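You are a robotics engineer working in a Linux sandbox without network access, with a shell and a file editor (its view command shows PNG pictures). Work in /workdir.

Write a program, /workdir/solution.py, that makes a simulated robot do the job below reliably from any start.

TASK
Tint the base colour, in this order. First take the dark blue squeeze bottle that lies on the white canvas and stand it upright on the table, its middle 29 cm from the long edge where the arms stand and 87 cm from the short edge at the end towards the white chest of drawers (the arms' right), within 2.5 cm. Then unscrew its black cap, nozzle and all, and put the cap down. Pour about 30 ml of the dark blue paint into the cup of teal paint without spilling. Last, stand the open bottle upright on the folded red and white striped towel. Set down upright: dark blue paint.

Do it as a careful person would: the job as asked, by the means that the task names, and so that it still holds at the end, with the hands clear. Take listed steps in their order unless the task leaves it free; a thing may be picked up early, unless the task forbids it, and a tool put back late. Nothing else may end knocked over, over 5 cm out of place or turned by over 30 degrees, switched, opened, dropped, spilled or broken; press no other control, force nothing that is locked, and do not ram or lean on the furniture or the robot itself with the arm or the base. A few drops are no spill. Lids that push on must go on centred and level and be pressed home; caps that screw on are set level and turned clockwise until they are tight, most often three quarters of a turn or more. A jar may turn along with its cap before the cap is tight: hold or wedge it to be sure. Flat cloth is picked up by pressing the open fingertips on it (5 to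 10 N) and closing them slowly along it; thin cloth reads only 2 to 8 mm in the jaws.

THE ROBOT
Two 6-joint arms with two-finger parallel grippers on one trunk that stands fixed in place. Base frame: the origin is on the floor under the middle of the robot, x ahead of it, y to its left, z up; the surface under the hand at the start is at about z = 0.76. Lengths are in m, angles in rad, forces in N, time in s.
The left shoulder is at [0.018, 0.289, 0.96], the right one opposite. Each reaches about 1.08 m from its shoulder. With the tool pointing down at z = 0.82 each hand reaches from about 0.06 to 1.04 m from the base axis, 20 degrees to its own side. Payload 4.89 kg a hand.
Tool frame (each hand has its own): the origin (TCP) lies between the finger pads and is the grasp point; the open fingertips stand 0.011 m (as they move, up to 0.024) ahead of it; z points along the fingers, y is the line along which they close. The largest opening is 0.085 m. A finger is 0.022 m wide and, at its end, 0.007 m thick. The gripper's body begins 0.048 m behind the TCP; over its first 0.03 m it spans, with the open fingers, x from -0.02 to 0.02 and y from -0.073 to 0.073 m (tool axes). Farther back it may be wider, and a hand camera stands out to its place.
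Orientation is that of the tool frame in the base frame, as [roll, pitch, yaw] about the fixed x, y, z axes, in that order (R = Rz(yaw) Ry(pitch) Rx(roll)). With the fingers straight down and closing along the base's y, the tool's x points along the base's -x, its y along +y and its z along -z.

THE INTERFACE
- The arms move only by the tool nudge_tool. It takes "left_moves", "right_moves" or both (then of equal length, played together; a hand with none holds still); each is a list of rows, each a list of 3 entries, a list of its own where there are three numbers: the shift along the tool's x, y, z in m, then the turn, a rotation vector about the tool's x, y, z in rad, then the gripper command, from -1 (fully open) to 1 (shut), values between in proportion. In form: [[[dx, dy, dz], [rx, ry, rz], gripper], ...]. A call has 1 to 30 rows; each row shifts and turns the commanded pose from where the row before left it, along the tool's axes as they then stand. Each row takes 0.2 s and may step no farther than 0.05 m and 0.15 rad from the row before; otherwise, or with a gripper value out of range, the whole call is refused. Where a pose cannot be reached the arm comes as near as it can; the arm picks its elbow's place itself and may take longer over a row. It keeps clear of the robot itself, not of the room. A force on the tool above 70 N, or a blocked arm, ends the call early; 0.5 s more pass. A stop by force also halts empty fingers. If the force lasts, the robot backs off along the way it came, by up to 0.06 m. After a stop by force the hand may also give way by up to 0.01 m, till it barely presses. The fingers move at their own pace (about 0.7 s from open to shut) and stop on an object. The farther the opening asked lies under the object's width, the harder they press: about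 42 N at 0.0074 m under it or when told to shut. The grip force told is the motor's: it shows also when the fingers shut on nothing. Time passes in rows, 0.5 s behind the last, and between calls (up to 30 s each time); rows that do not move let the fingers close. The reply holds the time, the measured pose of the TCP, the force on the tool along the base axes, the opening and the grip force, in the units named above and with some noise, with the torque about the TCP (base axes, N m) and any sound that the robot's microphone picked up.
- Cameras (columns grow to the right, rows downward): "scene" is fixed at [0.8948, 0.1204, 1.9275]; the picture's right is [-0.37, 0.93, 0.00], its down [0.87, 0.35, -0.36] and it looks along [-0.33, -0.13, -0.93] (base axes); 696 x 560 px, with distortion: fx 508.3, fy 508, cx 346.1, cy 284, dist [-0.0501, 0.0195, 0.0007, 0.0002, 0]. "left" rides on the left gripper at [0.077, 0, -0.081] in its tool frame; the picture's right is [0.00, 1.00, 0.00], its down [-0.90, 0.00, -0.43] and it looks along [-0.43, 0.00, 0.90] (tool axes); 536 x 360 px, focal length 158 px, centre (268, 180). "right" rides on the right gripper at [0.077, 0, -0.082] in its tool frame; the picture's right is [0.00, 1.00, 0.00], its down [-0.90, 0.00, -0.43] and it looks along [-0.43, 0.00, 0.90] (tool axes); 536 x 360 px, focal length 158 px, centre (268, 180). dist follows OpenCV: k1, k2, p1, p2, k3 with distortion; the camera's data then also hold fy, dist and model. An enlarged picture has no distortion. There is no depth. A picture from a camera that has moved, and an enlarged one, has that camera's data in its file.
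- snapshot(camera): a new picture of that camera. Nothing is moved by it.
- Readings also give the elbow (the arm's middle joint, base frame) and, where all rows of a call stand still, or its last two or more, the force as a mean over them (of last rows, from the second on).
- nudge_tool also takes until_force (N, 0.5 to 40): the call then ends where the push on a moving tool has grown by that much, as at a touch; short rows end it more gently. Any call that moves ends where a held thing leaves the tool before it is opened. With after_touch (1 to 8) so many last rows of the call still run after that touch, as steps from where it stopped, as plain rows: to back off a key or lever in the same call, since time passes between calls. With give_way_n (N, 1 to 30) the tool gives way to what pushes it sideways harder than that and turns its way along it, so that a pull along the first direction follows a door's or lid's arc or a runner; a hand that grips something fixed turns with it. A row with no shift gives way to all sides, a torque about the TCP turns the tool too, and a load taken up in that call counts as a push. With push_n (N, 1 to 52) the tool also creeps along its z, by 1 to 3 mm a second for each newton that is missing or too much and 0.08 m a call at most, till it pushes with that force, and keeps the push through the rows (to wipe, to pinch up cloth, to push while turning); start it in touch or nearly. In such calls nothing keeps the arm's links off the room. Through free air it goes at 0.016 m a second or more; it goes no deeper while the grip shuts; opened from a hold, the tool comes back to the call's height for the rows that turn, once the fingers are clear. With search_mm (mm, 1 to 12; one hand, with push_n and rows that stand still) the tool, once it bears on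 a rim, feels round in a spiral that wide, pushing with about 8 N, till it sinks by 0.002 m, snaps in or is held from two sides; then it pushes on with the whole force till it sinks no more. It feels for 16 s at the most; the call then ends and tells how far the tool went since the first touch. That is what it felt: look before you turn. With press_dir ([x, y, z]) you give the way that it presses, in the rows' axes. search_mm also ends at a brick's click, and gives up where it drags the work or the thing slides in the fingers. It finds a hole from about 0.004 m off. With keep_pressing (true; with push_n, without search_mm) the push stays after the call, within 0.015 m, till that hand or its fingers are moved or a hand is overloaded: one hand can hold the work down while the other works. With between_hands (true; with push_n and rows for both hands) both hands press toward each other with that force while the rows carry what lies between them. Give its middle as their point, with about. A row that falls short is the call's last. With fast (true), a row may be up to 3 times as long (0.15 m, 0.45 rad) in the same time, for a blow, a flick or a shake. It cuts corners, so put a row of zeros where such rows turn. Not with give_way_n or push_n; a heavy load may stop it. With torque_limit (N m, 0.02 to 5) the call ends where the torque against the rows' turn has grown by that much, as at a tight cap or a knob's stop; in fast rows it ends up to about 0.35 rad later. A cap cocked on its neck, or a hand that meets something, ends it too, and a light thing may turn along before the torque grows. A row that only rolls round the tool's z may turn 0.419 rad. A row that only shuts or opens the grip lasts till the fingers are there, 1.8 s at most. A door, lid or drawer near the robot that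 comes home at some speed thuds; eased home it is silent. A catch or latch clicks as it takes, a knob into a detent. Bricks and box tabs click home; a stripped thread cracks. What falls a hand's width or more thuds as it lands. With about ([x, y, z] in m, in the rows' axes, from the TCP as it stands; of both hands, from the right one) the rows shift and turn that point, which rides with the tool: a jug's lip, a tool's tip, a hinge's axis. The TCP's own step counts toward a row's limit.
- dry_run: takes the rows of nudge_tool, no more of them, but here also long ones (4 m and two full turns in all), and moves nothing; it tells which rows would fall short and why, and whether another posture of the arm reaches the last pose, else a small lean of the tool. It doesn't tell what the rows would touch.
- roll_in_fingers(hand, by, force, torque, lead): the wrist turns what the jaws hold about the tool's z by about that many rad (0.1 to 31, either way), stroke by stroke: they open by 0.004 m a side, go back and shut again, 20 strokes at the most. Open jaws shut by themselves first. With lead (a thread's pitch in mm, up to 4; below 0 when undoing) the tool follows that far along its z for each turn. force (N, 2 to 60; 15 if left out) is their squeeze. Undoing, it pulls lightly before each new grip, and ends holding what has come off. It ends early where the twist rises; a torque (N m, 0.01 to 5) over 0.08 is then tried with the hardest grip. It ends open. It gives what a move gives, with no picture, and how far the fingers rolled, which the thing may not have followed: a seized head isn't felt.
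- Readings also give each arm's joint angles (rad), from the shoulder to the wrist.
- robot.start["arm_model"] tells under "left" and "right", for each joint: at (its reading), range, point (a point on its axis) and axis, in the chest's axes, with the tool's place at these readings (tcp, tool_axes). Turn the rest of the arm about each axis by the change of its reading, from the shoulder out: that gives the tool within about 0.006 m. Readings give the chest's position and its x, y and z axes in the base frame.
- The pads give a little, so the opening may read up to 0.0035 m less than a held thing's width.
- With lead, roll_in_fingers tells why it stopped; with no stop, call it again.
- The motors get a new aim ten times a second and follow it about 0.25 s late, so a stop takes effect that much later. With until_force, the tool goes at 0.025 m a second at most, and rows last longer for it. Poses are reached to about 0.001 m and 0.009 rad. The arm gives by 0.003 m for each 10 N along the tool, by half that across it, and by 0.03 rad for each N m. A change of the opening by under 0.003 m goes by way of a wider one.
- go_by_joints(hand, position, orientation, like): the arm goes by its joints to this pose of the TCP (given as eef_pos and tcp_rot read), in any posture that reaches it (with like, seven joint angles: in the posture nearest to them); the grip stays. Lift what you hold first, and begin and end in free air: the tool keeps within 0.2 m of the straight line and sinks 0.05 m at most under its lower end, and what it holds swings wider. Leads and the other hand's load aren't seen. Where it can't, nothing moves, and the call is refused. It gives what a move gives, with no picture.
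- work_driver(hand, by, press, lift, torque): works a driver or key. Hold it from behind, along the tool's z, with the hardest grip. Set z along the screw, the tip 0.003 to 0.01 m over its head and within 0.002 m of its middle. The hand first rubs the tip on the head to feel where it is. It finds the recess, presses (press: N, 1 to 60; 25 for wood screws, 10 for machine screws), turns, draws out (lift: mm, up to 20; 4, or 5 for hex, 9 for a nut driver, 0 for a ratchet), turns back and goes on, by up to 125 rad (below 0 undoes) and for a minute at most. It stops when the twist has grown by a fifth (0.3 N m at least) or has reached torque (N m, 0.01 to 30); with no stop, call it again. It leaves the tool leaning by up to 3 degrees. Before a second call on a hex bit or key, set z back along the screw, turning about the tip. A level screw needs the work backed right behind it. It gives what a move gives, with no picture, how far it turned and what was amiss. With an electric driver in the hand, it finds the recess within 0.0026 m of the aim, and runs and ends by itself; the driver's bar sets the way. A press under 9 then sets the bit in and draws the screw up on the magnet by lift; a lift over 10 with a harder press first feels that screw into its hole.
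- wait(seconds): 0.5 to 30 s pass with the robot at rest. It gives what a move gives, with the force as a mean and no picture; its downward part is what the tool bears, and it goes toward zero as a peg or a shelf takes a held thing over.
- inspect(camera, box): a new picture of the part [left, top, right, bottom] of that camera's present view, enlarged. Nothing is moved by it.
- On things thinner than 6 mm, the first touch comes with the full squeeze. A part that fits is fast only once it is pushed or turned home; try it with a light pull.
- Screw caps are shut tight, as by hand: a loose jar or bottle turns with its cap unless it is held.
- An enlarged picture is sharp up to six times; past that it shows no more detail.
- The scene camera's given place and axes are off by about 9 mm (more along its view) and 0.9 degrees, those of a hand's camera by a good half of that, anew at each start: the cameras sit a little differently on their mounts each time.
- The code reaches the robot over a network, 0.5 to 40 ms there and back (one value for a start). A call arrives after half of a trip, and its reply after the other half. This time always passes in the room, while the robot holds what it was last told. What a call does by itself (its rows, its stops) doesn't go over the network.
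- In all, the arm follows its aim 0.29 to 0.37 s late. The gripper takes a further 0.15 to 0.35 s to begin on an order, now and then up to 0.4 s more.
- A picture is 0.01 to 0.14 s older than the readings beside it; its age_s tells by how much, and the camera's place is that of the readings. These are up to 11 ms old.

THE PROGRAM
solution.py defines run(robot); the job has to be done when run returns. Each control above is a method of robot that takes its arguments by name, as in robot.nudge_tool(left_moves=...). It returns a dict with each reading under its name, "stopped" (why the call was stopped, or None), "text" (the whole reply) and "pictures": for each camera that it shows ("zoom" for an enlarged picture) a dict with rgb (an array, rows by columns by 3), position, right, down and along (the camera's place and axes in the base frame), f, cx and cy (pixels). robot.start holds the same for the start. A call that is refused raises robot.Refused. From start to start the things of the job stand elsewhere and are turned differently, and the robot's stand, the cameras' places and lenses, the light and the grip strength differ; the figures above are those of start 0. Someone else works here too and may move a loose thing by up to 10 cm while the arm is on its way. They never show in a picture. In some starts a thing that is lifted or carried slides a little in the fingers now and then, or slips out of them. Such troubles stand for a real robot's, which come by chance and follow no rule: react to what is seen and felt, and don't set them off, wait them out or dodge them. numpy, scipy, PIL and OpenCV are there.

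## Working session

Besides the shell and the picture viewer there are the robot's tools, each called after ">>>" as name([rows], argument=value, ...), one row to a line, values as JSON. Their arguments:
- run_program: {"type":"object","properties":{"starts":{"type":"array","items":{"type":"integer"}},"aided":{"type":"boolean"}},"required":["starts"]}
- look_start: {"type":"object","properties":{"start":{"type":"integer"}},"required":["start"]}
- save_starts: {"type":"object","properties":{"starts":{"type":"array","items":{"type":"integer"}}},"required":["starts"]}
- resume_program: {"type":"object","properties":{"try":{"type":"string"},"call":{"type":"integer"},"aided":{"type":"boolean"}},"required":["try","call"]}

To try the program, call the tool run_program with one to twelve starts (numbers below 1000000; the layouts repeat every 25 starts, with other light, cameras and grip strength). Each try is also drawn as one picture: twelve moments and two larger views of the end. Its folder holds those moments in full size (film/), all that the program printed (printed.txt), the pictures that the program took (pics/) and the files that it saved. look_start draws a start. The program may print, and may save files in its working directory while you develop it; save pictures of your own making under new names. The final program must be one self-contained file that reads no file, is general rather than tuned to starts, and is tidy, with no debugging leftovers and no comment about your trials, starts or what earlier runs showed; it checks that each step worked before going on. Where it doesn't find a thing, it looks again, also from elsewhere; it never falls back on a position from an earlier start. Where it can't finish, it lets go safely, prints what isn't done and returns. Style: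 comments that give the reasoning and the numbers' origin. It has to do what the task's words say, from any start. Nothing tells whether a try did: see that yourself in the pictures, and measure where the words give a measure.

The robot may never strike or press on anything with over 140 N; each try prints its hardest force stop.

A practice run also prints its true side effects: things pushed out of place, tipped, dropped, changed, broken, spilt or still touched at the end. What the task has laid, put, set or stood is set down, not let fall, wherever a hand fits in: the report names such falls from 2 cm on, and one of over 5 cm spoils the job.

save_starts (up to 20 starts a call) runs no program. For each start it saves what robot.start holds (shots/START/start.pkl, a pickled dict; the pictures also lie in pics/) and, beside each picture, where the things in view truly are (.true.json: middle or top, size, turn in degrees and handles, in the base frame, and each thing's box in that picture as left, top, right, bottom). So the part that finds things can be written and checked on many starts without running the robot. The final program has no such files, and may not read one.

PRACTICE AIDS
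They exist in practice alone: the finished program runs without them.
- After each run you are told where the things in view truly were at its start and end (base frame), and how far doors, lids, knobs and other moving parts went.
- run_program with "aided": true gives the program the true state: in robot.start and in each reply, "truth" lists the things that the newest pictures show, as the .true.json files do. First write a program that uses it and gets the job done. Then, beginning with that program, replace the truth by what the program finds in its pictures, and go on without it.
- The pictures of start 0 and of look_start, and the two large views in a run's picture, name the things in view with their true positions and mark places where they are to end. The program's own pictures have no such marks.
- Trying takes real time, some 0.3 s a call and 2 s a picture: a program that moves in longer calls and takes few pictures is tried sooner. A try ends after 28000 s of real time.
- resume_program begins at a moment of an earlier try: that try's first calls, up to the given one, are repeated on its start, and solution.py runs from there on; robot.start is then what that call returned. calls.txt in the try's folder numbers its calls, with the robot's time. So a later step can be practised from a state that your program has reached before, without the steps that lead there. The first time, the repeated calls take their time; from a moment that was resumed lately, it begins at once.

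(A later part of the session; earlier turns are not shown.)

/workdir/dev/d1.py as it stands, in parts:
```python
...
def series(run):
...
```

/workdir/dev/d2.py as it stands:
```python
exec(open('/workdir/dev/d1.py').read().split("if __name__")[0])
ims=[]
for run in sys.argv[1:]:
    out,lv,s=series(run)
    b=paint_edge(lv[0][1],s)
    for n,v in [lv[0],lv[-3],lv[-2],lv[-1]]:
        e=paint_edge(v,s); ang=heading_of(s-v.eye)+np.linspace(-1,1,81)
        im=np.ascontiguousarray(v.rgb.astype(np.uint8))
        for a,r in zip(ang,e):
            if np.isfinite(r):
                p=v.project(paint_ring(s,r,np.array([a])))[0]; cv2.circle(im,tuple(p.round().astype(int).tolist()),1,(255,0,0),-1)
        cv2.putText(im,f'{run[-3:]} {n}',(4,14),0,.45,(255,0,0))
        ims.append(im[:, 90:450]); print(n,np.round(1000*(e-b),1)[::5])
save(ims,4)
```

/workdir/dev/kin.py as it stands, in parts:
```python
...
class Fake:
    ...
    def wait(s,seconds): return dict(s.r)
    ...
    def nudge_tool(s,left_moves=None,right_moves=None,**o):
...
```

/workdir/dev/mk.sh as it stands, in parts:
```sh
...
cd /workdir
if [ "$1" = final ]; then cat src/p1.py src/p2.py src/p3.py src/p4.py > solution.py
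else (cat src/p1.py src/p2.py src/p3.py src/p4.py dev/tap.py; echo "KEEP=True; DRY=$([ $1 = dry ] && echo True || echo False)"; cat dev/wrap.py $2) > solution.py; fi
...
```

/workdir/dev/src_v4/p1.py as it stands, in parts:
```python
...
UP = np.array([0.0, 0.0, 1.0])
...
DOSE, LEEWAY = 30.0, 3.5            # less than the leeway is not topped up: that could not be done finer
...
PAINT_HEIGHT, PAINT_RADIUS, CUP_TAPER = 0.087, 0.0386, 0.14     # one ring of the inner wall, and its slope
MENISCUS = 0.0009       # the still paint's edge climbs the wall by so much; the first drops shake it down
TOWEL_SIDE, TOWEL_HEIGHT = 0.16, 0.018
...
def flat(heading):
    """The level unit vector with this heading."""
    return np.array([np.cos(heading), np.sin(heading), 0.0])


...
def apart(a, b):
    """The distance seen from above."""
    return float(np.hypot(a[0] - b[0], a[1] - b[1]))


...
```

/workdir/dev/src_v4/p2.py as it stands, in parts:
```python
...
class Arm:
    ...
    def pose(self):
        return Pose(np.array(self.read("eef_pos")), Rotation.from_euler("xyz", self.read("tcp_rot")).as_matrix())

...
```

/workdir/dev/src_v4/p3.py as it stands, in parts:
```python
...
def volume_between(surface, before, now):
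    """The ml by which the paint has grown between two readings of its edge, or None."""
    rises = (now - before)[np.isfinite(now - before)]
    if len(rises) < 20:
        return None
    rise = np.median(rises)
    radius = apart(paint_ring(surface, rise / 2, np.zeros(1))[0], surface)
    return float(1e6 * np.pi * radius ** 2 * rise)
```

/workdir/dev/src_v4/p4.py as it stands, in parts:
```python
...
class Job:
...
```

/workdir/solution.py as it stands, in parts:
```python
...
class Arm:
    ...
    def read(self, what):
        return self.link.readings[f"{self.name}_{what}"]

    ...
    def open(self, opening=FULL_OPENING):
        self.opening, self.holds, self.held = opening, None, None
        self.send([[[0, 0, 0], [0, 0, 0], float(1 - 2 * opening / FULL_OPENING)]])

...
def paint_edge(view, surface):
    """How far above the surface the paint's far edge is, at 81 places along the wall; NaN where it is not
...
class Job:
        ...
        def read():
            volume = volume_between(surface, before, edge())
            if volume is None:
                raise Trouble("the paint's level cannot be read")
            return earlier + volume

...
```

```bash
cd /workdir; cat dev/x1.py; cat dev/wrap.py; sed -n 60,330p src/p3.py
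```

```text
def run(robot):
    tolog()
    J = Job(robot); rng = np.random.default_rng(1); out = []
    for arm in (J.right, J.left):
        J.room.long_edge = 0.35
        for i in range(260):
            # random goal
            p = np.array([rng.uniform(0.25, 0.75), rng.uniform(-0.6, 0.25) * -arm.side, rng.uniform(0.82, 1.2)])
            R = pointing(rng.uniform(-0.3, 2.9) * -arm.side, rng.uniform(0.4, 2.4))
            at, L, A = arm.between(arm.pose, Pose(p, R)); q = arm.q; rows = []; qs = []; pose = arm.pose
            for k in range(1, 31):
                new = at(k / 30); q = arm.solve(new, q)
                if q is None: break
                rows.append([(pose.R.T @ (new.p - pose.p)).tolist(), turn_of(pose.R.T @ new.R).tolist(), -1.0]); pose = new; qs.append(q)
            if not rows: continue
            d = robot.dry_run(**{arm.name + '_moves': rows}); out.append((arm.name, qs, d['text']))
    pickle.dump((out, {k: v for k, v in robot.start.items()}), open('data.pkl', 'wb'))


# ---- dev wrapper
import traceback, os
def mm(a): return np.round(np.asarray(a, float) * 1000, 1)
class DevLink(Link):
    n = 0; truth = None; where = ''
    def call(self, control, **k):
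        r = Link.call(self, control, **k); self.n += 1
        if r.get('truth') is not None and control == 'inspect': self.truth = r['truth']
        if r.get('stopped') and 'as much as was asked' not in r['stopped']: print('     stop#%d' % self.n, control, r['stopped'][:150])
        if r.get('truth') is not None:
            try: self.watch(r['truth'], control)
            except Exception as e: print('watch', repr(e))
        if 'heard' in r.get('text', '') or 'sound' in r.get('text', ''):
            print('     sound#%d' % self.n, [l for l in r['text'].split('\n') if 'sound' in l or 'heard' in l])
        return r
    seen = {}
    def watch(self, truth, control):
        for t in truth:
            if t['name'] == 'dark blue paint bottle cap' and 'centre' in t and not JOB.capped and JOB.left.holds and not JOB.left.held:
                c = JOB.left.pose.R.T @ (np.array(t['centre']) - JOB.left.pose.p); self.seen.setdefault('CAP', c)
                if np.linalg.norm(c - self.seen['CAP']) > 0.003: print('   !! #%d CAP in hand' % self.n, mm(self.seen['CAP']), mm(c)); self.seen['CAP'] = c
            if 'centre' not in t or 'nozzle' in t['name'] or 'stand cup' in t['name'] or ('cap' in t['name'] and (JOB.capped or JOB.room.cap is None or 'dark' not in t['name'])): continue
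            c = np.array(t['centre']); key = t['name']; extra = t.get('tilt', 0)
            if key == 'dark blue paint bottle':
                for a in (JOB.left, JOB.right):
                    if a.held and a.holds:
                        b = a.held.in_base(a.pose); c = a.pose.R.T @ (c - b.at(0.061)); key = 'HOLD ' + a.name; extra = round(t['tilt'] - np.degrees(b.tilt)); self.seen.setdefault(key, (0 * c, 0)); self.seen.pop(t['name'], None)
                    else: self.seen.pop('HOLD ' + a.name, None)
            if key in self.seen and (np.linalg.norm(c - self.seen[key][0]) > 0.004 or abs(extra - self.seen[key][1]) > 3):
                print('   !! #%d %s t %.1f' % (self.n, control, self.readings['t']), key, mm(self.seen[key][0]), '->', mm(c), 'tilt', extra, 'yaw', t.get('yaw'), 'gaps', JOB.left.gap, JOB.right.gap); self.seen[key] = (c, extra)
            self.seen.setdefault(key, (c, extra))
def traced(name):
    f = getattr(Job, name)
    def g(self, *a, **k):
        print('%6.1f #%d %s' % (self.link.readings['t'], self.link.n, name), *[x.name for x in a if isinstance(x, Arm)], *[x for x in a if isinstance(x, str)]); t = time.time(); c = time.process_time()
        r = f(self, *a, **k)
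        if name in ('survey','stand_on_mark','unscrew','put_cap_down','pour','stand_on_towel'): print('       done', name, 'real %.0f cpu %.1f' % (time.time() - t, time.process_time() - c))
        return r
    setattr(Job, name, g)
for n in ('survey','stand_on_mark','unscrew','put_cap_down','pour','stand_on_towel','take','put_aside','set_down','find_bottle','draw_back','locate','dose'): traced(n)
_look = Job.look
def look(self, arm=None, points=None):
    v = _look(self, arm, points); who = [f.name for f in traceback.extract_stack()[:-1] if f.name not in ('g', 'look_past_bottle', '<lambda>')][-2:]
    if KEEP:
        w = copy(v); w.rgb = cv2.imencode('.png', v.rgb.astype(np.uint8))[1]; w.robot = cv2.imencode('.png', np.clip(v.robot * 1000, 0, 65535).astype(np.uint16))[1]
        pickle.dump(dict(view=w.__dict__, who=who, arm=arm and arm.name, truth=self.link.truth, room=dict(self.room.__dict__, bottle=self.room.bottle and tuple(self.room.bottle)), capped=self.capped,
                         read={k: x for k, x in self.link.readings.items() if k not in ('pictures', 'arm_model')}, held={a.name: a.held and tuple(a.held) for a in (self.left, self.right)}), open('v%03d.pkl' % self.link.n, 'wb'))
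    return v
Job.look = look
_slid = Job.has_slid
def has_slid(self, arm):
    r = _slid(self, arm); t = thing(self.link.truth, 'dark blue paint bottle'); b = arm.bottle
    e = t and arm.pose.R.T @ (np.array(t['centre']) - b.at(0.061))
    if r or (t and (np.linalg.norm(e) > 0.004 or abs(t['tilt'] - np.degrees(b.tilt)) > 3)):
        print('       hold#%d slid' % self.link.n, r, mm(arm.held.at(GRIP_AT)), round(np.degrees(lean_of(arm.held)), 1), 'true-believed', t and mm(e), 'tilt', t and t['tilt'], round(np.degrees(b.tilt), 1), 'gap', arm.gap)
    return r
Job.has_slid = has_slid
_confirm = Job.confirm
def confirm(self, arm, *guesses):
    r = _confirm(self, arm, *guesses); t = thing(self.link.truth, 'dark blue paint bottle'); b = r and self.room.bottle
    print('       confirm#%d' % self.link.n, b and '%s %s crowded %d' % (b.at(.061).round(4), 'up' if b.stands else round(np.degrees(heading_of(b.axis)), 1), self.crowded), FITS, 'err', t and b and mm(b.at(.061) - t['centre']), (t['centre'], t['yaw'] + 90, t['tilt']) if t and (not b or np.linalg.norm(b.at(.061) - t['centre']) > .007) else '', '' if b else 'FAILED', 'OFF' if t and b and np.linalg.norm(b.at(.061) - t['centre']) > .007 else ''); FITS.clear()
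    return r
Job.confirm = confirm
FITS = []; _fit = fit_resting; _fo = fit_outline; LAST = [0]
def fit_outline(*a):
    r = _fo(*a); LAST[0] = r[1]; return r
def fit_resting(*a, **k):
    r = _fit(*a, **k); FITS.append((round(LAST[0], 2), r and round(float(r[0]), 2))); return r
_glance = Job.glance
def glance(self, name, arm=None):
    was = getattr(self.room, name); r = _glance(self, name, arm); now = getattr(self.room, name); t = thing(self.link.truth, {'cup': 'paint cup', 'towel': 'folded tea towel'}[name])
    if not r or was is not now or (t and apart(now, t['centre']) > 0.015): print('       glance#%d' % self.link.n, name, arm and arm.name, r, now, 'err', t and now is not None and mm(now - t['centre'])[:2])
    return r
Job.glance = glance
_vol = volume_between
def volume_between(s, b, n):
    v = _vol(s, b, n); a = JOB.right; print('       level#%d t %.1f tilt %.1f' % (JOB.link.n, JOB.link.readings['t'], np.degrees(a.held.in_base(a.pose).tilt)), v and round(v, 1), np.isfinite(n - b).sum()); return v
_fs = fit_rim
def fit_rim(v, cup):
    s = _fs(v, cup); t = thing(JOB.link.truth, 'paint cup'); print('       rim', s, round(LAST[0], 2), t and s is not None and mm(s - t['centre'])[:2]); return s
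if DRY:
    def dose(self, arm, watcher, heading):
        self.tilt(arm, heading, 30); self.has_slid(arm)
        surface = self.room.cup + PAINT_HEIGHT * UP
        e = paint_edge(self.look(watcher, rings(surface, UP, [(0.0, 0.045), (0.02, 0.045)])), surface)
        print('       dry heading', np.degrees(heading), np.isfinite(e).sum(), np.nanmedian(e) * 1000, np.nanstd(e) * 1000); self.poured = 30.0
    Job.dose = dose
def run(robot):
    global JOB, AIDED, Link
    tolog(); AIDED = 'truth' in robot.start
    JOB = Job(robot); JOB.link.__class__ = DevLink
    try: JOB.do()
    except Exception: traceback.print_exc(file=sys.stdout); sys.__stdout__.write('EXCEPTION in log\n')
    r = JOB.room; m = thing(robot.start.get('truth'), 'table middle')
    print('mark', r.mark, m and r.mark is not None and mm(r.mark[:2] - np.array(m['top'][:2]) + (0.04, 0.05)), 't', JOB.link.readings['t'])


def sample(image, pixels):
    return map_coordinates(image.astype(np.float32), [pixels[..., 1], pixels[..., 0]], order=1, cval=np.nan)


def rings(origin, axis, profile):
    """Points on a turned shape with this profile of (length, radius)."""
    u = unit(np.cross(axis, np.eye(3)[np.argmin(np.abs(axis))]))
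    angles = np.linspace(0, 2 * np.pi, 40, endpoint=False)[:, None]
    circle = np.cos(angles) * u + np.sin(angles) * np.cross(axis, u)
    return np.vstack([origin + length * axis + radius * circle for length, radius in profile])


def blobs(mask, least):
    """The connected parts of a mask with at least so many pixels, the six largest first."""
    count, labels, stats, _ = cv2.connectedComponentsWithStats(mask.astype(np.uint8))
    order = 1 + np.argsort(-stats[1:, cv2.CC_STAT_AREA])[:6]
    return [labels == k for k in order if stats[k, cv2.CC_STAT_AREA] >= least]


def closed(mask, width):
    """A mask with its gaps filled up to this width in pixels."""
    disc = cv2.getStructuringElement(cv2.MORPH_ELLIPSE, (int(width) | 1,) * 2)
    return cv2.morphologyEx(mask.astype(np.uint8), cv2.MORPH_CLOSE, disc) > 0


def middle_of(mask):
    moments = cv2.moments(mask.astype(np.uint8), binaryImage=True)
    return np.array([moments["m10"], moments["m01"]]) / max(moments["m00"], 1)


def align(view, blob, points):
    """Shifts a convex thing along the table till it covers the blob. Returns how well they match (the
    pixels they share, over those of either) and the shift."""
    z = points[:, 2].mean()
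    aim = view.on_plane(middle_of(blob), z)
    shift, seen = aim - points.mean(axis=0), view.open_to(aim)
    for _ in range(6):
        cover = view.cover(points + shift) & seen
        if not cover.any():
            return 0.0, shift
        shift = shift + aim - view.on_plane(middle_of(cover), z)
    return (cover & blob).sum() / (cover | blob).sum(), shift


def outline(parts, x, span, seen):
    """Pixels along the joint outline of parts(x), a list of the pixels of convex parts; their outward
    normals; and how far each moves along its normal when a number of x changes by its span."""
    now, moved = parts(x), [parts(x + 0.1 * change) for change in np.diag(span)]
    hulls = [cv2.convexHull(part.astype(np.float32), returnPoints=False).ravel() for part in now]
    found = []
    for k, hull in enumerate(hulls):
        hull = np.r_[hull, hull[0]]
        way = np.r_[0, np.cumsum(np.linalg.norm(np.diff(now[k][hull], axis=0), axis=1))]
        spots = np.arange(0, way[-1], max(3.0, way[-1] / 300))

        def along(pixels, ahead=0):
            return np.column_stack([np.interp((spots + ahead) % way[-1], way, c) for c in pixels[k][hull].T])

        points, tangents = along(now), along(now, 1) - along(now, -1)
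        normals = tangents[:, ::-1] * (1, -1) / np.linalg.norm(tangents, axis=1, keepdims=True)
        rates = [10 * ((along(pixels) - points) * normals).sum(axis=1) for pixels in moved]
        keep = sample(seen, points) > 0.5
        for other in set(range(len(now))) - {k}:
            polygon = now[other][hulls[other]].astype(np.float32)
            keep &= [cv2.pointPolygonTest(polygon, tuple(point), False) < 0 for point in points.tolist()]
        found.append(np.column_stack([points, normals, *rates])[keep])
    return np.vstack(found)


def edges_across(image, points, normals, reach):
    """How much of an edge there is at each pixel of a line across each point, from 0 to 1. Faint edges
    count nearly as much as strong ones, because the glossy bottle mirrors its surroundings at its outline
    and has its strongest edge some mm inside. An edge that is darker outside counts less."""
    lines = points[:, None] + np.arange(-reach, reach + 1)[:, None] * normals[:, None]
    sideways = 1.5 * normals[:, None, ::-1] * (1, -1)
    profiles = np.stack([sum(sample(channel, lines + k * sideways) for k in (-1, 0, 1)) / 3
                         for channel in np.moveaxis(image, 2, 0)], axis=-1)
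    rise = np.nan_to_num(np.gradient(profiles, axis=1))
    steep = np.linalg.norm(rise, axis=2)
    steep = np.maximum(steep - gaussian_filter1d(steep, 4, axis=1), 0)        # soft shadows are no edges
    grain = 0.04 * (np.nan_to_num(profiles).mean(axis=2) + 40)
    edges = steep ** 2 / (maximum_filter1d(steep, 5, axis=1) ** 2 + grain ** 2)
    return edges * np.where(rise.sum(axis=2) > 0, 1.0, 0.3)


def fit_outline(image, seen, span, *shapes):
    """Finds the numbers x, within the span about zero, that put the outline of parts(x) on edges of the
    image: by trying all of a grid, finer each round, and pulling the best of it onto the edges near it.
    Returns x and the mean edge score."""
    image = np.where(seen[..., None], cv2.GaussianBlur(image, (0, 0), 0.8), np.nan)
    x, span, score = np.zeros(len(span)), np.array(span, float), 0.0
    steps = 15 if len(x) < 4 else 11
    grid = np.stack(np.meshgrid(*[np.linspace(-1, 1, steps)] * len(x)), axis=-1).reshape(-1, len(x))
    for _ in range(4):
        outlines = np.vstack([outline(parts, x, span, seen) for parts in shapes])
        points, normals, rates = np.split(outlines, [2, 4], axis=1)
        if len(points) < 20:
            return x, 0.0
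        reach = int(min(np.abs(rates).sum(axis=1).max(), 120)) + 5
        offsets, rows = np.arange(-reach, reach + 1), np.arange(len(points))
        edges = edges_across(image, points, normals, reach)
        blur = max(0.7, np.abs(rates).mean(axis=0).max() / steps)
        tried = np.clip(reach + grid @ rates.T, 0, 2 * reach).round().astype(int)
        best = grid[gaussian_filter1d(edges, blur, axis=1)[rows, tried].sum(axis=1).argmax()]
        for _ in range(25):
            off = offsets - (rates @ best)[:, None]
            near = edges * np.exp(-0.5 * (off / blur) ** 2) / (2.5 * blur)
            best = best + np.linalg.solve(rates.T @ (near.sum(axis=1)[:, None] * rates) + np.eye(len(x)),
                                          rates.T @ (near * off).sum(axis=1))
        x, span, score = x + span * best, 0.35 * span, float(near.sum(axis=1).mean())
    return x, score


def pad_corners(side):
    """An open finger's pad in the tool frame: 37.3 mm long, 6.5 mm thick, its corners rounded by 4.8 mm."""
    tip = fingertip(FULL_OPENING)
    face = [(PAD_HALF_WIDTH - 0.0048 * (1 - np.cos(a)), tip - 0.0048 * (1 - np.sin(a)))
            for a in np.linspace(0, np.pi / 2, 5)] + [(PAD_HALF_WIDTH, tip - 0.0373)]
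    return np.array([(sign * x, side * (FULL_OPENING / 2 + y), z)
                     for x, z in face for sign in (-1, 1) for y in (0, 0.0065)])


def gripper_parts(gap):
    """Convex parts in the tool frame that cover the gripper as its own camera sees it, with 1.5 mm to spare."""
    def slab(half_width, y0, y1, z):
        return [(x, y, z) for x in (-half_width, half_width) for y in (y0, y1)]

    tip, y = fingertip(gap), gap / 2
    finger = [slab(0.0125, y - 0.0015, y + 0.0085, tip + 0.0015) + slab(0.0125, y - 0.0015, y + 0.016, tip - 0.008) +
              slab(0.0125, y - 0.0015, y + 0.018, tip - 0.04),
              slab(0.016, y - 0.002, y + 0.036, tip - 0.036) + slab(0.022, 0.0, 0.078, -0.075)]
    palm = slab(0.02, -0.025, 0.025, -0.046) + slab(0.04, -0.04, 0.04, -0.075)
    return [np.array(part) * (1, side, 1) for part in finger for side in (-1, 1)] + [np.array(palm)]


def find_mount(view, pose):
    """How a hand's camera really sits, from where it shows the black finger pads against the table."""
    pads = [pad_corners(side) @ pose.R.T + pose.p for side in (-1, 1)]
    silhouette = np.clip(view.colours().max(axis=0), 0.5, 0.65)[..., None].repeat(3, axis=2) * 1000 - 500
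    error, score = fit_outline(silhouette, np.isinf(view.robot), (0.012, 0.012, 0.02, deg(1.5)),
                               lambda x: [view.remounted(x).project(pad) for pad in pads])
    return error if score > 0.2 else None


def find_step(view, image, z, xs, ys, axis):
    """Where an image, laid out on a plane, rises most along x (axis 0) or y (axis 1), and by how much."""
    above = np.ma.masked_invalid(view.from_above(image, z, xs, ys))
    profile = np.ma.median(above, axis=1 - axis).filled(np.nan)
    rise = np.nan_to_num(profile[4:] - profile[:-4])
    k = rise.argmax()
    near = slice(max(k - 3, 0), k + 4)
    weights = np.maximum(rise[near], 0) ** 2 + 1e-9
    return float(np.average((xs, ys)[axis][2:-2][near], weights=weights)), float(rise[k])


def find_table_edge(view, xs, ys, axis):
    """The brown floor has a third of the table's blue; a glare on the table has only 1.5 times as much."""
    place, rise = find_step(view, np.log(view.colours()[2] + 0.05), TABLE_Z, xs, ys, axis)
    return place - EDGE_INSET if rise > 0.5 else None


def find_canvas_edge(view, xs, ys):
    """The canvas's top is the brightest thing; before it come its shadow and its duller front."""
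    place, rise = find_step(view, view.colours().mean(axis=0) ** 2, TABLE_Z + CANVAS_HEIGHT, xs, ys, 0)
    return place if rise > 0.2 else None


def find_cup(view, room):
    """The cup is clear, so what shows is the teal paint in it. The teal bottle has another shape."""
    red, green, blue = view.colours()
    teal = (np.minimum(green, blue) - red > 0.15 * green) & (green > 0.2) & (blue < 1.2 * green)
    teal &= np.isinf(view.robot)
    paint = rings(TABLE_Z * UP, UP, [(0.003, PAINT_RADIUS - CUP_TAPER * PAINT_HEIGHT), (PAINT_HEIGHT, PAINT_RADIUS)])
    scale = view.f / max(view.eye[2] - TABLE_Z, 0.25)               # pixels a metre
    found = []
    for blob in blobs(closed(teal, 0.012 * scale), 0.0005 * scale ** 2):
        match, shift = align(view, blob, paint)
        if match > 0.7 and room.on_table(shift):
            found.append((match, at_height(shift, TABLE_Z)))
    return max(found, key=lambda option: option[0])[1] if found else None


def find_towel(view, room):
    """Its red stripes, 36 mm apart, are merged; a disc of the towel's area is then slid over them."""
    red, green, blue = view.colours()
    stripes = (red - np.maximum(green, blue) > 0.3 * red) & (green - blue < 0.15 * red) & (red > 0.3)
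    cell = 0.004
    xs, ys = room.long_edge + np.arange(-0.1, 0.55, cell), room.short_edge + np.arange(0.0, 1.8, cell)
    above = view.from_above(stripes, TABLE_Z + TOWEL_HEIGHT, xs, ys)
    towel = closed(above > 0.5, 0.05 / cell)
    disc = cv2.getStructuringElement(cv2.MORPH_ELLIPSE, (int(1.1 * TOWEL_SIDE / cell) | 1,) * 2).astype(np.float32)
    votes = np.where(towel, 1.0, np.where(np.isnan(above), 0.0, -1.0))
    score = cv2.filter2D(votes, -1, disc / disc.sum(), borderType=cv2.BORDER_CONSTANT)
    if score.max() < 0.3:
        return None
    i, j = np.nonzero(score > score.max() - 0.03)
    return np.array([xs[i].mean(), ys[j].mean(), TABLE_Z])


def navy_blobs(view):
    """Dark blue patches, with the highlights in them filled."""
    red, green, blue = view.colours()
    navy = (blue - np.maximum(red, green) > 0.22 * blue + 0.01) & (blue < 0.55) & np.isinf(view.robot)
    scale = view.f / max(view.eye[2] - TABLE_Z, 0.25)
    return blobs(closed(navy, 0.01 * scale), 0.0003 * scale ** 2)


def guess_bottles(view, blob, room):
    """The ways in which the bottle could rest where a dark blue patch is. Standing, it mirrors the table,
    and the patch may be its shoulder alone; lying, the patch does not tell at which end the cap is."""
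    standing, lying = [], []
    for support in (TABLE_Z, TABLE_Z + TOWEL_HEIGHT, TABLE_Z + CANVAS_HEIGHT):
        for length in (0.06, 0.09):
            foot = at_height(view.on_plane(middle_of(blob), support + length), support)
            if room.support(foot) == support and (view.cover(rings(foot, UP, BODY)) & blob).sum() > 0.6 * blob.sum():
                standing.append(Bottle(foot, UP))
        for axis in map(flat, deg(np.arange(0, 360, 15))):
            foot = UP * (support + RADIUS)
            match, shift = align(view, blob, dark_core(Bottle(foot, axis)))
            if match > 0.4 and room.support(foot + shift + GRIP_AT * axis) == support:
                lying.append((match, Bottle(foot + shift, axis)))
    if not lying:
        return standing
    best = max(lying, key=lambda option: option[0])[1]
    return standing + [best, best.reversed()]


def dark_core(bottle):
    """What looks dark of the bottle: towards its outline it mirrors what it rests on. Lying, the mirrored
    horizon runs 45 degrees from the line of sight, like the outline of a thinner bottle that lies higher."""
    if bottle.stands:
        return rings(*bottle, BODY * (1, 0.92))
    return rings(bottle.foot + 0.3 * RADIUS * UP, bottle.axis, BODY * (1, 0.69))


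def fit_resting(view, guess, capped):
    """Fits a bottle that rests within 2 cm of the guess: first its core and its cap or neck to the dark part
    of the picture, then its outline to the edges near that. Returns the evidence for it and the bottle, or
    None if the picture does not bear it out."""
    def moved(x):
        if guess.stands:
            return Bottle(guess.foot + (*x, 0), UP)
        axis = rotation(x[2] * UP) @ guess.axis
        return Bottle(guess.at(GRIP_AT + x[0]) + x[1] * np.cross(UP, guess.axis) - GRIP_AT * axis, axis)

    def seen_as(x, body):
        return [view.project(part) for part in (body, rings(*moved(x), CAP if capped else NECK))]

    # A standing bottle mirrors more of the table (up to 0.3 of its brightness; shadows keep over 0.4).
    # A right fit scores about 0.55 on its edges when standing and 0.3 when lying, a wrong one half of that.
    darker_than, least_score = (0.33, 0.36) if guess.stands else (0.18, 0.18)
    span, polish = ((0.015, 0.015), (0.01, 0.01)) if guess.stands else ((0.02, 0.013, 0.2), (0.01, 0.002, 0.03))
    red, green, blue = view.colours()
    dark = (np.maximum(red, green) < darker_than) & (blue > 0.8 * np.maximum(red, green))
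    seen = view.open_to(guess.at(GRIP_AT))
    rough = np.zeros(len(span))
    for _ in range(2):
        rough = rough + fit_outline(np.dstack([~dark] * 3) * np.float32(100), seen, span,
                                    lambda x: seen_as(rough + x, dark_core(moved(rough + x))))[0]
    shapes = [lambda x: seen_as(rough + x, rings(*moved(rough + x), BODY))]
    if not guess.stands:
        shapes.append(lambda x: [view.project(dark_core(moved(rough + x)))])
    fine, score = fit_outline(view.rgb, seen, polish, *shapes)
    bottle = moved(rough + fine)
    core = view.cover(dark_core(bottle)) & seen
    if score < least_score or dark[core].sum() < 0.72 * core.sum():
        return None
    # The body looks much the same either way round; the cap and the nozzle are darker than what is beside them.
    brightness, beyond = np.minimum(red + green + blue, 3.3), seen & ~view.cover(rings(*bottle, BODY))
```

```bash
cd /workdir; cat > dev/dump.py <<'EOF'
import numpy as np
from scipy.spatial.transform import Rotation
def run(robot):
    r=robot.start
    R=Rotation.from_euler('xyz',r['right_tcp_rot']).as_matrix()
    f=np.cross(R[:,1],[0,0,1.0]); f/=np.linalg.norm(f)
    def shift(v,n):
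        return [[(R.T@v/n).tolist(),[0,0,0],1.0]]*n
    robot.nudge_tool(right_moves=shift(np.array([0,0,0.05]),6)+shift(-0.17*f,14))
    r=robot.nudge_tool(right_moves=[[[0,0,0],[0,0.06,0],1.0]]*28)
    print(r['stopped'], r['right_eef_pos'], r['right_tcp_rot'])
    robot.wait(seconds=12)
    robot.inspect(camera='left',box=[0,0,536,360])
EOF
cp dev/dump.py solution.py
```

```text
(no output)
```

>>> resume_program(try="runs/026_start300", call=126)

```text
start 300: the program ran to its end; ended at 200 s after 4 calls; force stops 0; side effects: spilled 99 ml or g; navy bottle is still touched; something was spilt; picture: runs/027_start300/film.png
truly, at the start (base frame, m): dark blue paint bottle middle [0.926, -0.041, 0.87], turned -92.0 degrees; table middle top [0.755, 0.05, 0.76], turned -90.0 degrees; paint cup middle [0.553, -0.346, 0.816], turned -87.0 degrees; folded tea towel middle [0.65, 0.181, 0.768], turned -136.0 degrees
truly, at the end (base frame, m): dark blue paint bottle middle [0.551, -0.57, 0.989], turned 21.0 degrees; table middle top [0.755, 0.05, 0.76], turned -90.0 degrees; paint cup middle [0.553, -0.346, 0.816], turned -87.0 degrees; folded tea towel middle [0.65, 0.181, 0.768], turned -136.0 degrees; paint stirrer middle [0.83, -0.615, 0.762], turned -8.0 degrees; white paint scale tare button middle [0.751, -0.814, 0.779], slid to -0.0 (shut 0.0, open 0.002); white paint scale middle [0.83, -0.765, 0.769], turned -90.0 degrees; green paint bottle middle [0.923, 0.009, 0.87], turned -91.0 degrees; stand cup middle [0.887, -0.375, 0.786], turned -10.0 degrees; cream paint bottle middle [0.924, 0.053, 0.87], turned -91.0 degrees
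truly, parts that move: white paint scale tare button slides from 0 (shut) to 2 (open) mm: -0 at the start, -0 to -0 on the way, -0 at the end; teal paint bottle nozzle turns from 0 (shut) to 180 (open) degrees: 0 at the start, 0 to 0 on the way, 0 at the end; gold paint bottle nozzle turns from 0 (shut) to 180 (open) degrees: -0 at the start, -0 to -0 on the way, 0 at the end; dark blue paint bottle nozzle turns from 0 (shut) to 180 (open) degrees: 0 at the start, 0 to 0 on the way, 0 at the end; green paint bottle nozzle turns from 0 (shut) to 180 (open) degrees: 0 at the start, 0 to 0 on the way, 0 at the end; cream paint bottle nozzle turns from 0 (shut) to 180 (open) degrees: 0 at the start, 0 to 0 on the way, 0 at the end
None [0.5511, -0.5739, 0.9938] [-3.135, -1.119, -1.58]
```

>>> resume_program(try="runs/026_start300", call=88)

```text
start 300: the program ran to its end; ended at 184 s after 4 calls; force stops 0; side effects: spilled 127 ml or g; navy bottle is still touched; something was spilt; picture: runs/028_start300/film.png
truly, at the start (base frame, m): dark blue paint bottle middle [0.926, -0.041, 0.87], turned -92.0 degrees; table middle top [0.755, 0.05, 0.76], turned -90.0 degrees; paint cup middle [0.553, -0.346, 0.816], turned -87.0 degrees; folded tea towel middle [0.65, 0.181, 0.768], turned -136.0 degrees
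truly, at the end (base frame, m): dark blue paint bottle middle [0.552, -0.571, 0.988], turned 21.0 degrees; table middle top [0.755, 0.05, 0.76], turned -90.0 degrees; paint cup middle [0.553, -0.346, 0.816], turned -87.0 degrees; folded tea towel middle [0.65, 0.181, 0.768], turned -136.0 degrees; paint stirrer middle [0.83, -0.615, 0.762], turned -8.0 degrees; white paint scale tare button middle [0.751, -0.814, 0.779], slid to -0.0 (shut 0.0, open 0.002); white paint scale middle [0.83, -0.765, 0.769], turned -90.0 degrees; green paint bottle middle [0.923, 0.009, 0.87], turned -91.0 degrees; stand cup middle [0.887, -0.375, 0.786], turned -10.0 degrees; cream paint bottle middle [0.924, 0.053, 0.87], turned -91.0 degrees
truly, parts that move: white paint scale tare button slides from 0 (shut) to 2 (open) mm: -0 at the start, -0 to -0 on the way, -0 at the end; teal paint bottle nozzle turns from 0 (shut) to 180 (open) degrees: 0 at the start, 0 to 0 on the way, 0 at the end; gold paint bottle nozzle turns from 0 (shut) to 180 (open) degrees: -0 at the start, -0 to -0 on the way, 0 at the end; dark blue paint bottle nozzle turns from 0 (shut) to 180 (open) degrees: 0 at the start, 0 to 0 on the way, 0 at the end; green paint bottle nozzle turns from 0 (shut) to 180 (open) degrees: 0 at the start, 0 to 0 on the way, 0 at the end; cream paint bottle nozzle turns from 0 (shut) to 180 (open) degrees: 0 at the start, 0 to 0 on the way, 0 at the end
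None [0.5526, -0.5748, 0.993] [3.136, -1.124, -1.567]
```

>>> resume_program(try="runs/026_start304", call=123)

```text
start 304: the program crashed; ended at 191 s after 3 calls; force stops 0; side effects: spilled 101 ml or g; navy bottle is still touched; something was spilt; picture: runs/029_start304/film.png
truly, at the start (base frame, m): dark blue paint bottle middle [0.876, -0.041, 0.87], turned -92.0 degrees; table middle top [0.705, 0.05, 0.76], turned -90.0 degrees; paint cup middle [0.453, -0.4, 0.816], turned -24.0 degrees; folded tea towel middle [0.507, 0.333, 0.768], turned -72.0 degrees; stand cup middle [0.837, -0.375, 0.786], turned -10.0 degrees
truly, at the end (base frame, m): dark blue paint bottle middle [0.452, -0.631, 0.986], turned 26.0 degrees; table middle top [0.705, 0.05, 0.76], turned -90.0 degrees; paint cup middle [0.453, -0.4, 0.816], turned -24.0 degrees; folded tea towel middle [0.507, 0.333, 0.768], turned -72.0 degrees; white paint scale tare button middle [0.701, -0.814, 0.779], slid to -0.0 (shut 0.0, open 0.002); paint stirrer middle [0.78, -0.615, 0.762], turned -8.0 degrees; white paint scale middle [0.78, -0.765, 0.769], turned -90.0 degrees
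truly, parts that move: white paint scale tare button slides from 0 (shut) to 2 (open) mm: -0 at the start, -0 to -0 on the way, -0 at the end; dark blue paint bottle nozzle turns from 0 (shut) to 180 (open) degrees: 0 at the start, 0 to 0 on the way, 0 at the end; green paint bottle nozzle turns from 0 (shut) to 180 (open) degrees: 0 at the start, 0 to 0 on the way, 0 at the end; cream paint bottle nozzle turns from 0 (shut) to 180 (open) degrees: 0 at the start, 0 to 0 on the way, 0 at the end; gold paint bottle nozzle turns from 0 (shut) to 180 (open) degrees: -0 at the start, -0 to -0 on the way, 0 at the end; teal paint bottle nozzle turns from 0 (shut) to 180 (open) degrees: 0 at the start, 0 to 0 on the way, 0 at the end
None [0.452, -0.6304, 0.9931] [-3.133, -1.358, -1.576]
Traceback (most recent call last):
  File "solution.py", line 12, in run
    robot.wait(seconds=12)
    ~~~~~~~~~~^^^^^^^^^^^^
Refused: the controller broke the call off; the robot may have moved
```

>>> resume_program(try="runs/026_start306", call=139)

```text
start 306: the program crashed; ended at 199 s after 3 calls; force stops 0; side effects: spilled 96 ml or g; navy bottle is still touched; something was spilt; picture: runs/030_start306/film.png
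truly, at the start (base frame, m): dark blue paint bottle middle [0.876, -0.091, 0.87], turned -92.0 degrees; table middle top [0.705, 0.0, 0.76], turned -90.0 degrees; paint cup middle [0.424, -0.395, 0.816], turned 27.0 degrees; folded tea towel middle [0.455, 0.09, 0.768], turned -11.0 degrees; teal paint bottle middle [0.874, 0.092, 0.87], turned -91.0 degrees; gold paint bottle middle [0.873, 0.047, 0.87], turned -91.0 degrees; cream paint bottle middle [0.874, 0.003, 0.87], turned -91.0 degrees
truly, at the end (base frame, m): dark blue paint bottle middle [0.426, -0.628, 0.99], turned 21.0 degrees; table middle top [0.705, 0.0, 0.76], turned -90.0 degrees; paint cup middle [0.424, -0.395, 0.816], turned 27.0 degrees; folded tea towel middle [0.455, 0.09, 0.768], turned -11.0 degrees; white paint scale tare button middle [0.701, -0.864, 0.779], slid to -0.0 (shut 0.0, open 0.002); paint stirrer middle [0.78, -0.665, 0.762], turned -8.0 degrees
truly, parts that move: white paint scale tare button slides from 0 (shut) to 2 (open) mm: -0 at the start, -0 to -0 on the way, -0 at the end; dark blue paint bottle nozzle turns from 0 (shut) to 180 (open) degrees: 0 at the start, 0 to 0 on the way, 0 at the end; green paint bottle nozzle turns from 0 (shut) to 180 (open) degrees: 0 at the start, 0 to 0 on the way, 0 at the end; cream paint bottle nozzle turns from 0 (shut) to 180 (open) degrees: 0 at the start, 0 to 0 on the way, 0 at the end; gold paint bottle nozzle turns from 0 (shut) to 180 (open) degrees: -0 at the start, -0 to -0 on the way, 0 at the end; teal paint bottle nozzle turns from 0 (shut) to 180 (open) degrees: 0 at the start, 0 to 0 on the way, 0 at the end
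None [0.426, -0.623, 0.9926] [3.11, -1.342, -1.539]
Traceback (most recent call last):
  File "solution.py", line 12, in run
    robot.wait(seconds=12)
    ~~~~~~~~~~^^^^^^^^^^^^
Refused: the controller broke the call off; the robot may have moved
```

View /workdir/runs/027_start300/film.png

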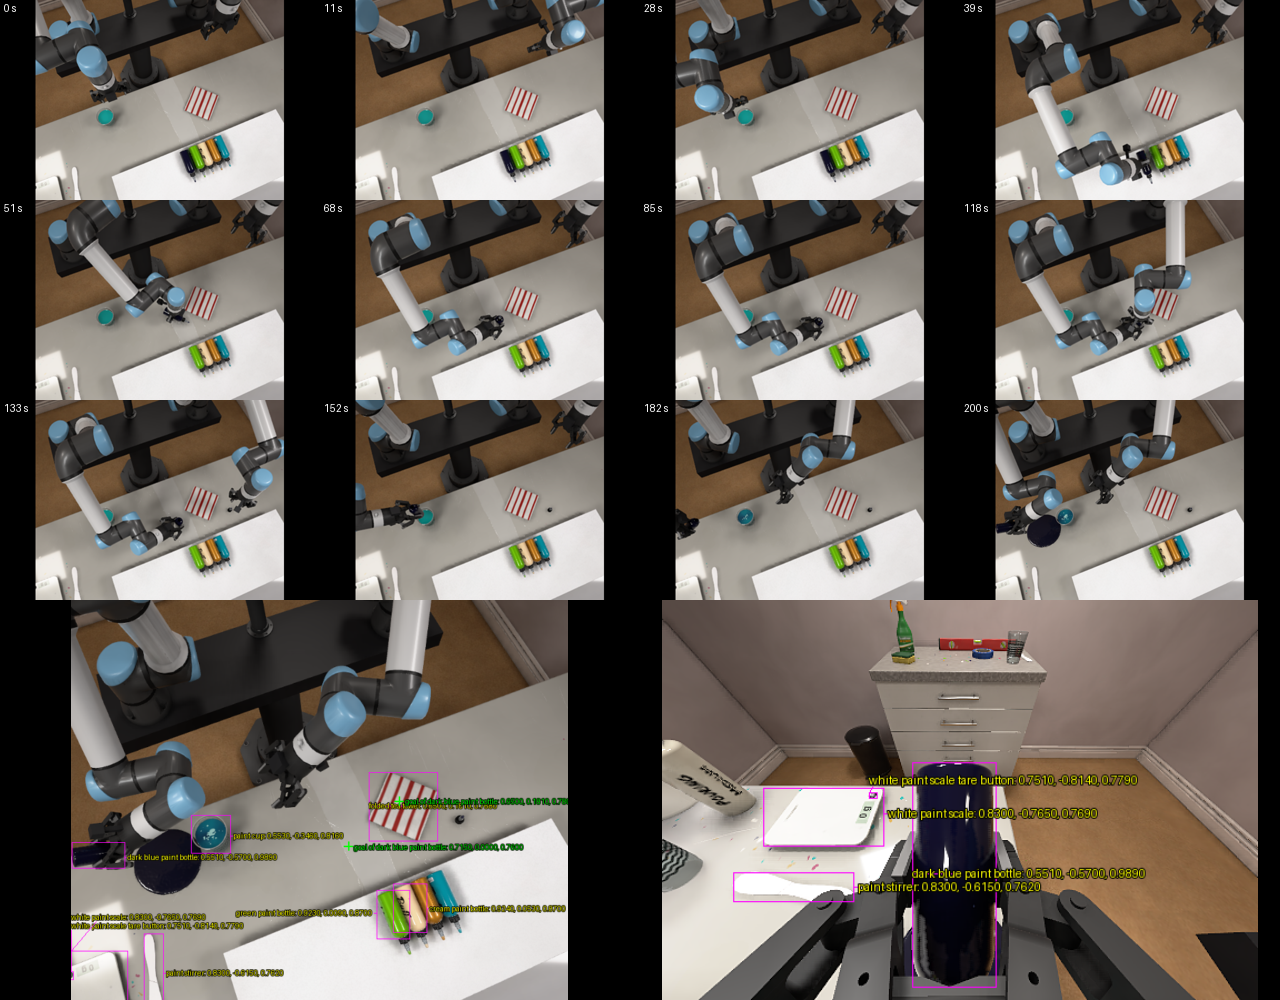

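```bash
cd /workdir; sed -i 's/    robot.wait(seconds=12)/    robot.wait(seconds=3); robot.wait(seconds=3)/; /robot.inspect/d' dev/dump.py; cp dev/dump.py solution.py; tail -4 solution.py; for s in 301 302 303 305 307 308 309 310 311; do echo $s $(grep wait runs/026_start$s/calls.txt); done
```

```text
    robot.nudge_tool(right_moves=shift(np.array([0,0,0.05]),6)+shift(-0.17*f,14))
    r=robot.nudge_tool(right_moves=[[[0,0,0],[0,0.06,0],1.0]]*28)
    print(r['stopped'], r['right_eef_pos'], r['right_tcp_rot'])
    robot.wait(seconds=3); robot.wait(seconds=3)
301 126 173.4 s wait
302 122 172.6 s wait
303 129 175.2 s wait
305 143 193.0 s wait
307 123 180.1 s wait
308 121 180.6 s wait
309 127 180.7 s wait
310 139 198.0 s wait
311 119 178.2 s wait
```

```bash
cd /workdir; ls -ld --time-style=full-iso runs/02[6-9]*/film.png runs/03*/film.png runs/02[7-9]*/solution.py runs/03*/solution.py dev/d2.py | cut -c30-; cat runs/029_start304/calls.txt | tail -5
```

```text
665 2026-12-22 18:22:43.818933585 +0000 dev/d2.py
607 1970-01-01 00:00:00.000000000 +0000 runs/026_start300/film.png
757 1970-01-01 00:00:00.000000000 +0000 runs/026_start301/film.png
718 1970-01-01 00:00:00.000000000 +0000 runs/026_start302/film.png
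042 1970-01-01 00:00:00.000000000 +0000 runs/026_start303/film.png
516 1970-01-01 00:00:00.000000000 +0000 runs/026_start304/film.png
565 1970-01-01 00:00:00.000000000 +0000 runs/026_start305/film.png
677 1970-01-01 00:00:00.000000000 +0000 runs/026_start306/film.png
806 1970-01-01 00:00:00.000000000 +0000 runs/026_start307/film.png
442 1970-01-01 00:00:00.000000000 +0000 runs/026_start308/film.png
825 1970-01-01 00:00:00.000000000 +0000 runs/026_start309/film.png
471 1970-01-01 00:00:00.000000000 +0000 runs/026_start310/film.png
489 1970-01-01 00:00:00.000000000 +0000 runs/026_start311/film.png
266 1970-01-01 00:00:00.000000000 +0000 runs/027_start300/film.png
579 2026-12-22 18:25:47.781742005 +0000 runs/027_start300/solution.py
957 1970-01-01 00:00:00.000000000 +0000 runs/028_start300/film.png
579 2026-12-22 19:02:52.786239241 +0000 runs/028_start300/solution.py
380 1970-01-01 00:00:00.000000000 +0000 runs/029_start304/film.png
579 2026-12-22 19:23:48.931461666 +0000 runs/029_start304/solution.py
408 1970-01-01 00:00:00.000000000 +0000 runs/030_start306/film.png
579 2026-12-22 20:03:36.489944509 +0000 runs/030_start306/solution.py
121 169.2 s nudge_tool
122 170.7 s wait
123 170.7 s inspect
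124 175.3 s nudge_tool
125 181.3 s nudge_tool
```

```bash
cd /workdir; cp dev/solution_v4.py solution.py; cat > dev/d3.py <<'EOF'
exec(open('/workdir/dev/d1.py').read().split("if __name__")[0])
T={'300':28,'304':26,'306':31}
for run in sys.argv[1:]:
    out,lv,s=series(run)
    b=paint_edge(lv[0][1],s)
    line=f"{run[-3:]} true {T.get(run[-3:],'  ')} before {1000*np.nanmedian(b):5.2f} |"
    for n,v in lv[-2:]:
        d=1000*(paint_edge(v,s)-b); d=d[np.isfinite(d)]
        line+=f" n{len(d)} q10 {np.percentile(d,10):.2f} q25 {np.percentile(d,25):.2f} q50 {np.median(d):.2f} mean {d.mean():.2f} |"
    print(line)
EOF
python3 dev/d3.py runs/026_start3*; grep -rn -i "wait\b.*force\|weigh" dev/*.py | head -5
```

```text
300 true 28 before  0.37 | n81 q10 4.55 q25 4.79 q50 5.06 mean 5.27 | n81 q10 5.21 q25 5.49 q50 6.06 mean 6.21 |
301 true    before -0.72 | n81 q10 4.76 q25 4.90 q50 5.05 mean 5.24 | n81 q10 5.11 q25 5.24 q50 5.47 mean 6.13 |
302 true    before  2.66 | n81 q10 4.04 q25 4.73 q50 4.97 mean 5.06 | n81 q10 4.83 q25 4.91 q50 5.23 mean 5.37 |
303 true    before -0.71 | n81 q10 4.58 q25 4.73 q50 4.89 mean 5.16 | n81 q10 5.04 q25 5.15 q50 5.30 mean 5.49 |
304 true 26 before  0.50 | n81 q10 4.26 q25 4.47 q50 4.71 mean 4.79 | n81 q10 4.24 q25 4.66 q50 4.96 mean 5.11 |
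305 true    before  0.03 | n81 q10 4.76 q25 4.85 q50 5.00 mean 5.12 | n81 q10 5.13 q25 5.21 q50 5.31 mean 5.43 |
306 true 31 before  1.14 | n64 q10 4.84 q25 5.01 q50 5.18 mean 5.22 | n63 q10 5.18 q25 5.56 q50 6.03 mean 6.05 |
307 true    before  2.77 | n81 q10 4.15 q25 4.51 q50 4.68 mean 4.73 | n81 q10 4.16 q25 4.78 q50 5.04 mean 4.94 |
308 true    before  0.35 | n81 q10 4.78 q25 4.91 q50 5.09 mean 5.19 | n81 q10 5.16 q25 5.30 q50 5.43 mean 5.53 |
309 true    before  1.13 | n76 q10 4.30 q25 4.42 q50 4.73 mean 4.78 | n76 q10 4.83 q25 4.97 q50 5.08 mean 5.68 |
310 true    before -0.54 | n81 q10 4.55 q25 4.72 q50 5.07 mean 5.18 | n81 q10 4.90 q25 5.07 q50 5.29 mean 5.69 |
311 true    before  0.66 | n81 q10 4.79 q25 4.92 q50 5.12 mean 5.38 | n81 q10 4.87 q25 5.16 q50 5.40 mean 5.54 |
dev/e1.py:5:        t0=time.time(); r=b.call('wait',seconds=s); print(s,time.time()-t0,r['text'] if s==5 else (r['right_force'],r['right_ft_torque'],r['left_force']))
dev/e7.py:12:    def weigh(n):
dev/e7.py:13:        w=[b.call('wait',seconds=15)['right_mean force'][2] for i in range(n)]; print('weight',w,np.mean(w))
dev/e7.py:15:    b.go(h,*P(0)); weigh(12); pic('p0')
dev/e7.py:29:        weigh(12); pic('p%d_8'%T)
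```

```bash
cd /workdir; python3 - <<'EOF'
p='src/p3.py'; s=open(p).read()
s=s.replace('''    rise = np.median(rises)
    radius = apart(paint_ring''','''    rise = np.percentile(rises, 25)         # splashes on the wall only ever make the edge look higher
    radius = apart(paint_ring''')
open(p,'w').write(s)
p='src/p1.py'; s=open(p).read()
s=s.replace("MENISCUS = 0.0009 ","MENISCUS = 0.0007 ")
open(p,'w').write(s)
EOF
diff -r src dev/src_v4
cat > dev/x4.py <<'EOF'

class Done(BaseException): pass
_dose = Job.dose
def dose(self, arm, watcher, heading):
    _dose(self, arm, watcher, heading)
    if self.poured > DOSE - LEEWAY:
        print('GAUGE', self.poured); sys.__stdout__.write('gauge %.1f\n' % self.poured)
        robot = self.link.robot; R = arm.pose.R; f = flat(heading); arm.held = None
        sh = lambda v, n: [[(R.T @ v / n).tolist(), [0, 0, 0], 1.0]] * n
        for k in (lambda: robot.nudge_tool(right_moves=sh(0.05 * UP, 6) + sh(-0.17 * f, 14)),
                  lambda: robot.nudge_tool(right_moves=[[[0, 0, 0], [0, 0.1, 0], 1.0]] * 17)) + (lambda: robot.wait(seconds=2),) * 4:
            try: r = k(); print(r['stopped'], r['right_tcp_rot'], r['right_finger_gap'])
            except robot.Refused as e: print('refused', e)
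        raise Done
Job.dose = dose
_run = run
def run(robot):
    try: _run(robot)
    except Done: pass
EOF
dev/mk.sh wet dev/x4.py
```

```text
diff -r src/p1.py dev/src_v4/p1.py
37c37
< MENISCUS = 0.0007       # the still paint's edge climbs the wall by so much; the first drops shake it down
---
> MENISCUS = 0.0009       # the still paint's edge climbs the wall by so much; the first drops shake it down
diff -r src/p3.py dev/src_v4/p3.py
412c412
<     rise = np.percentile(rises, 25)         # splashes on the wall only ever make the edge look higher
---
>     rise = np.median(rises)
```

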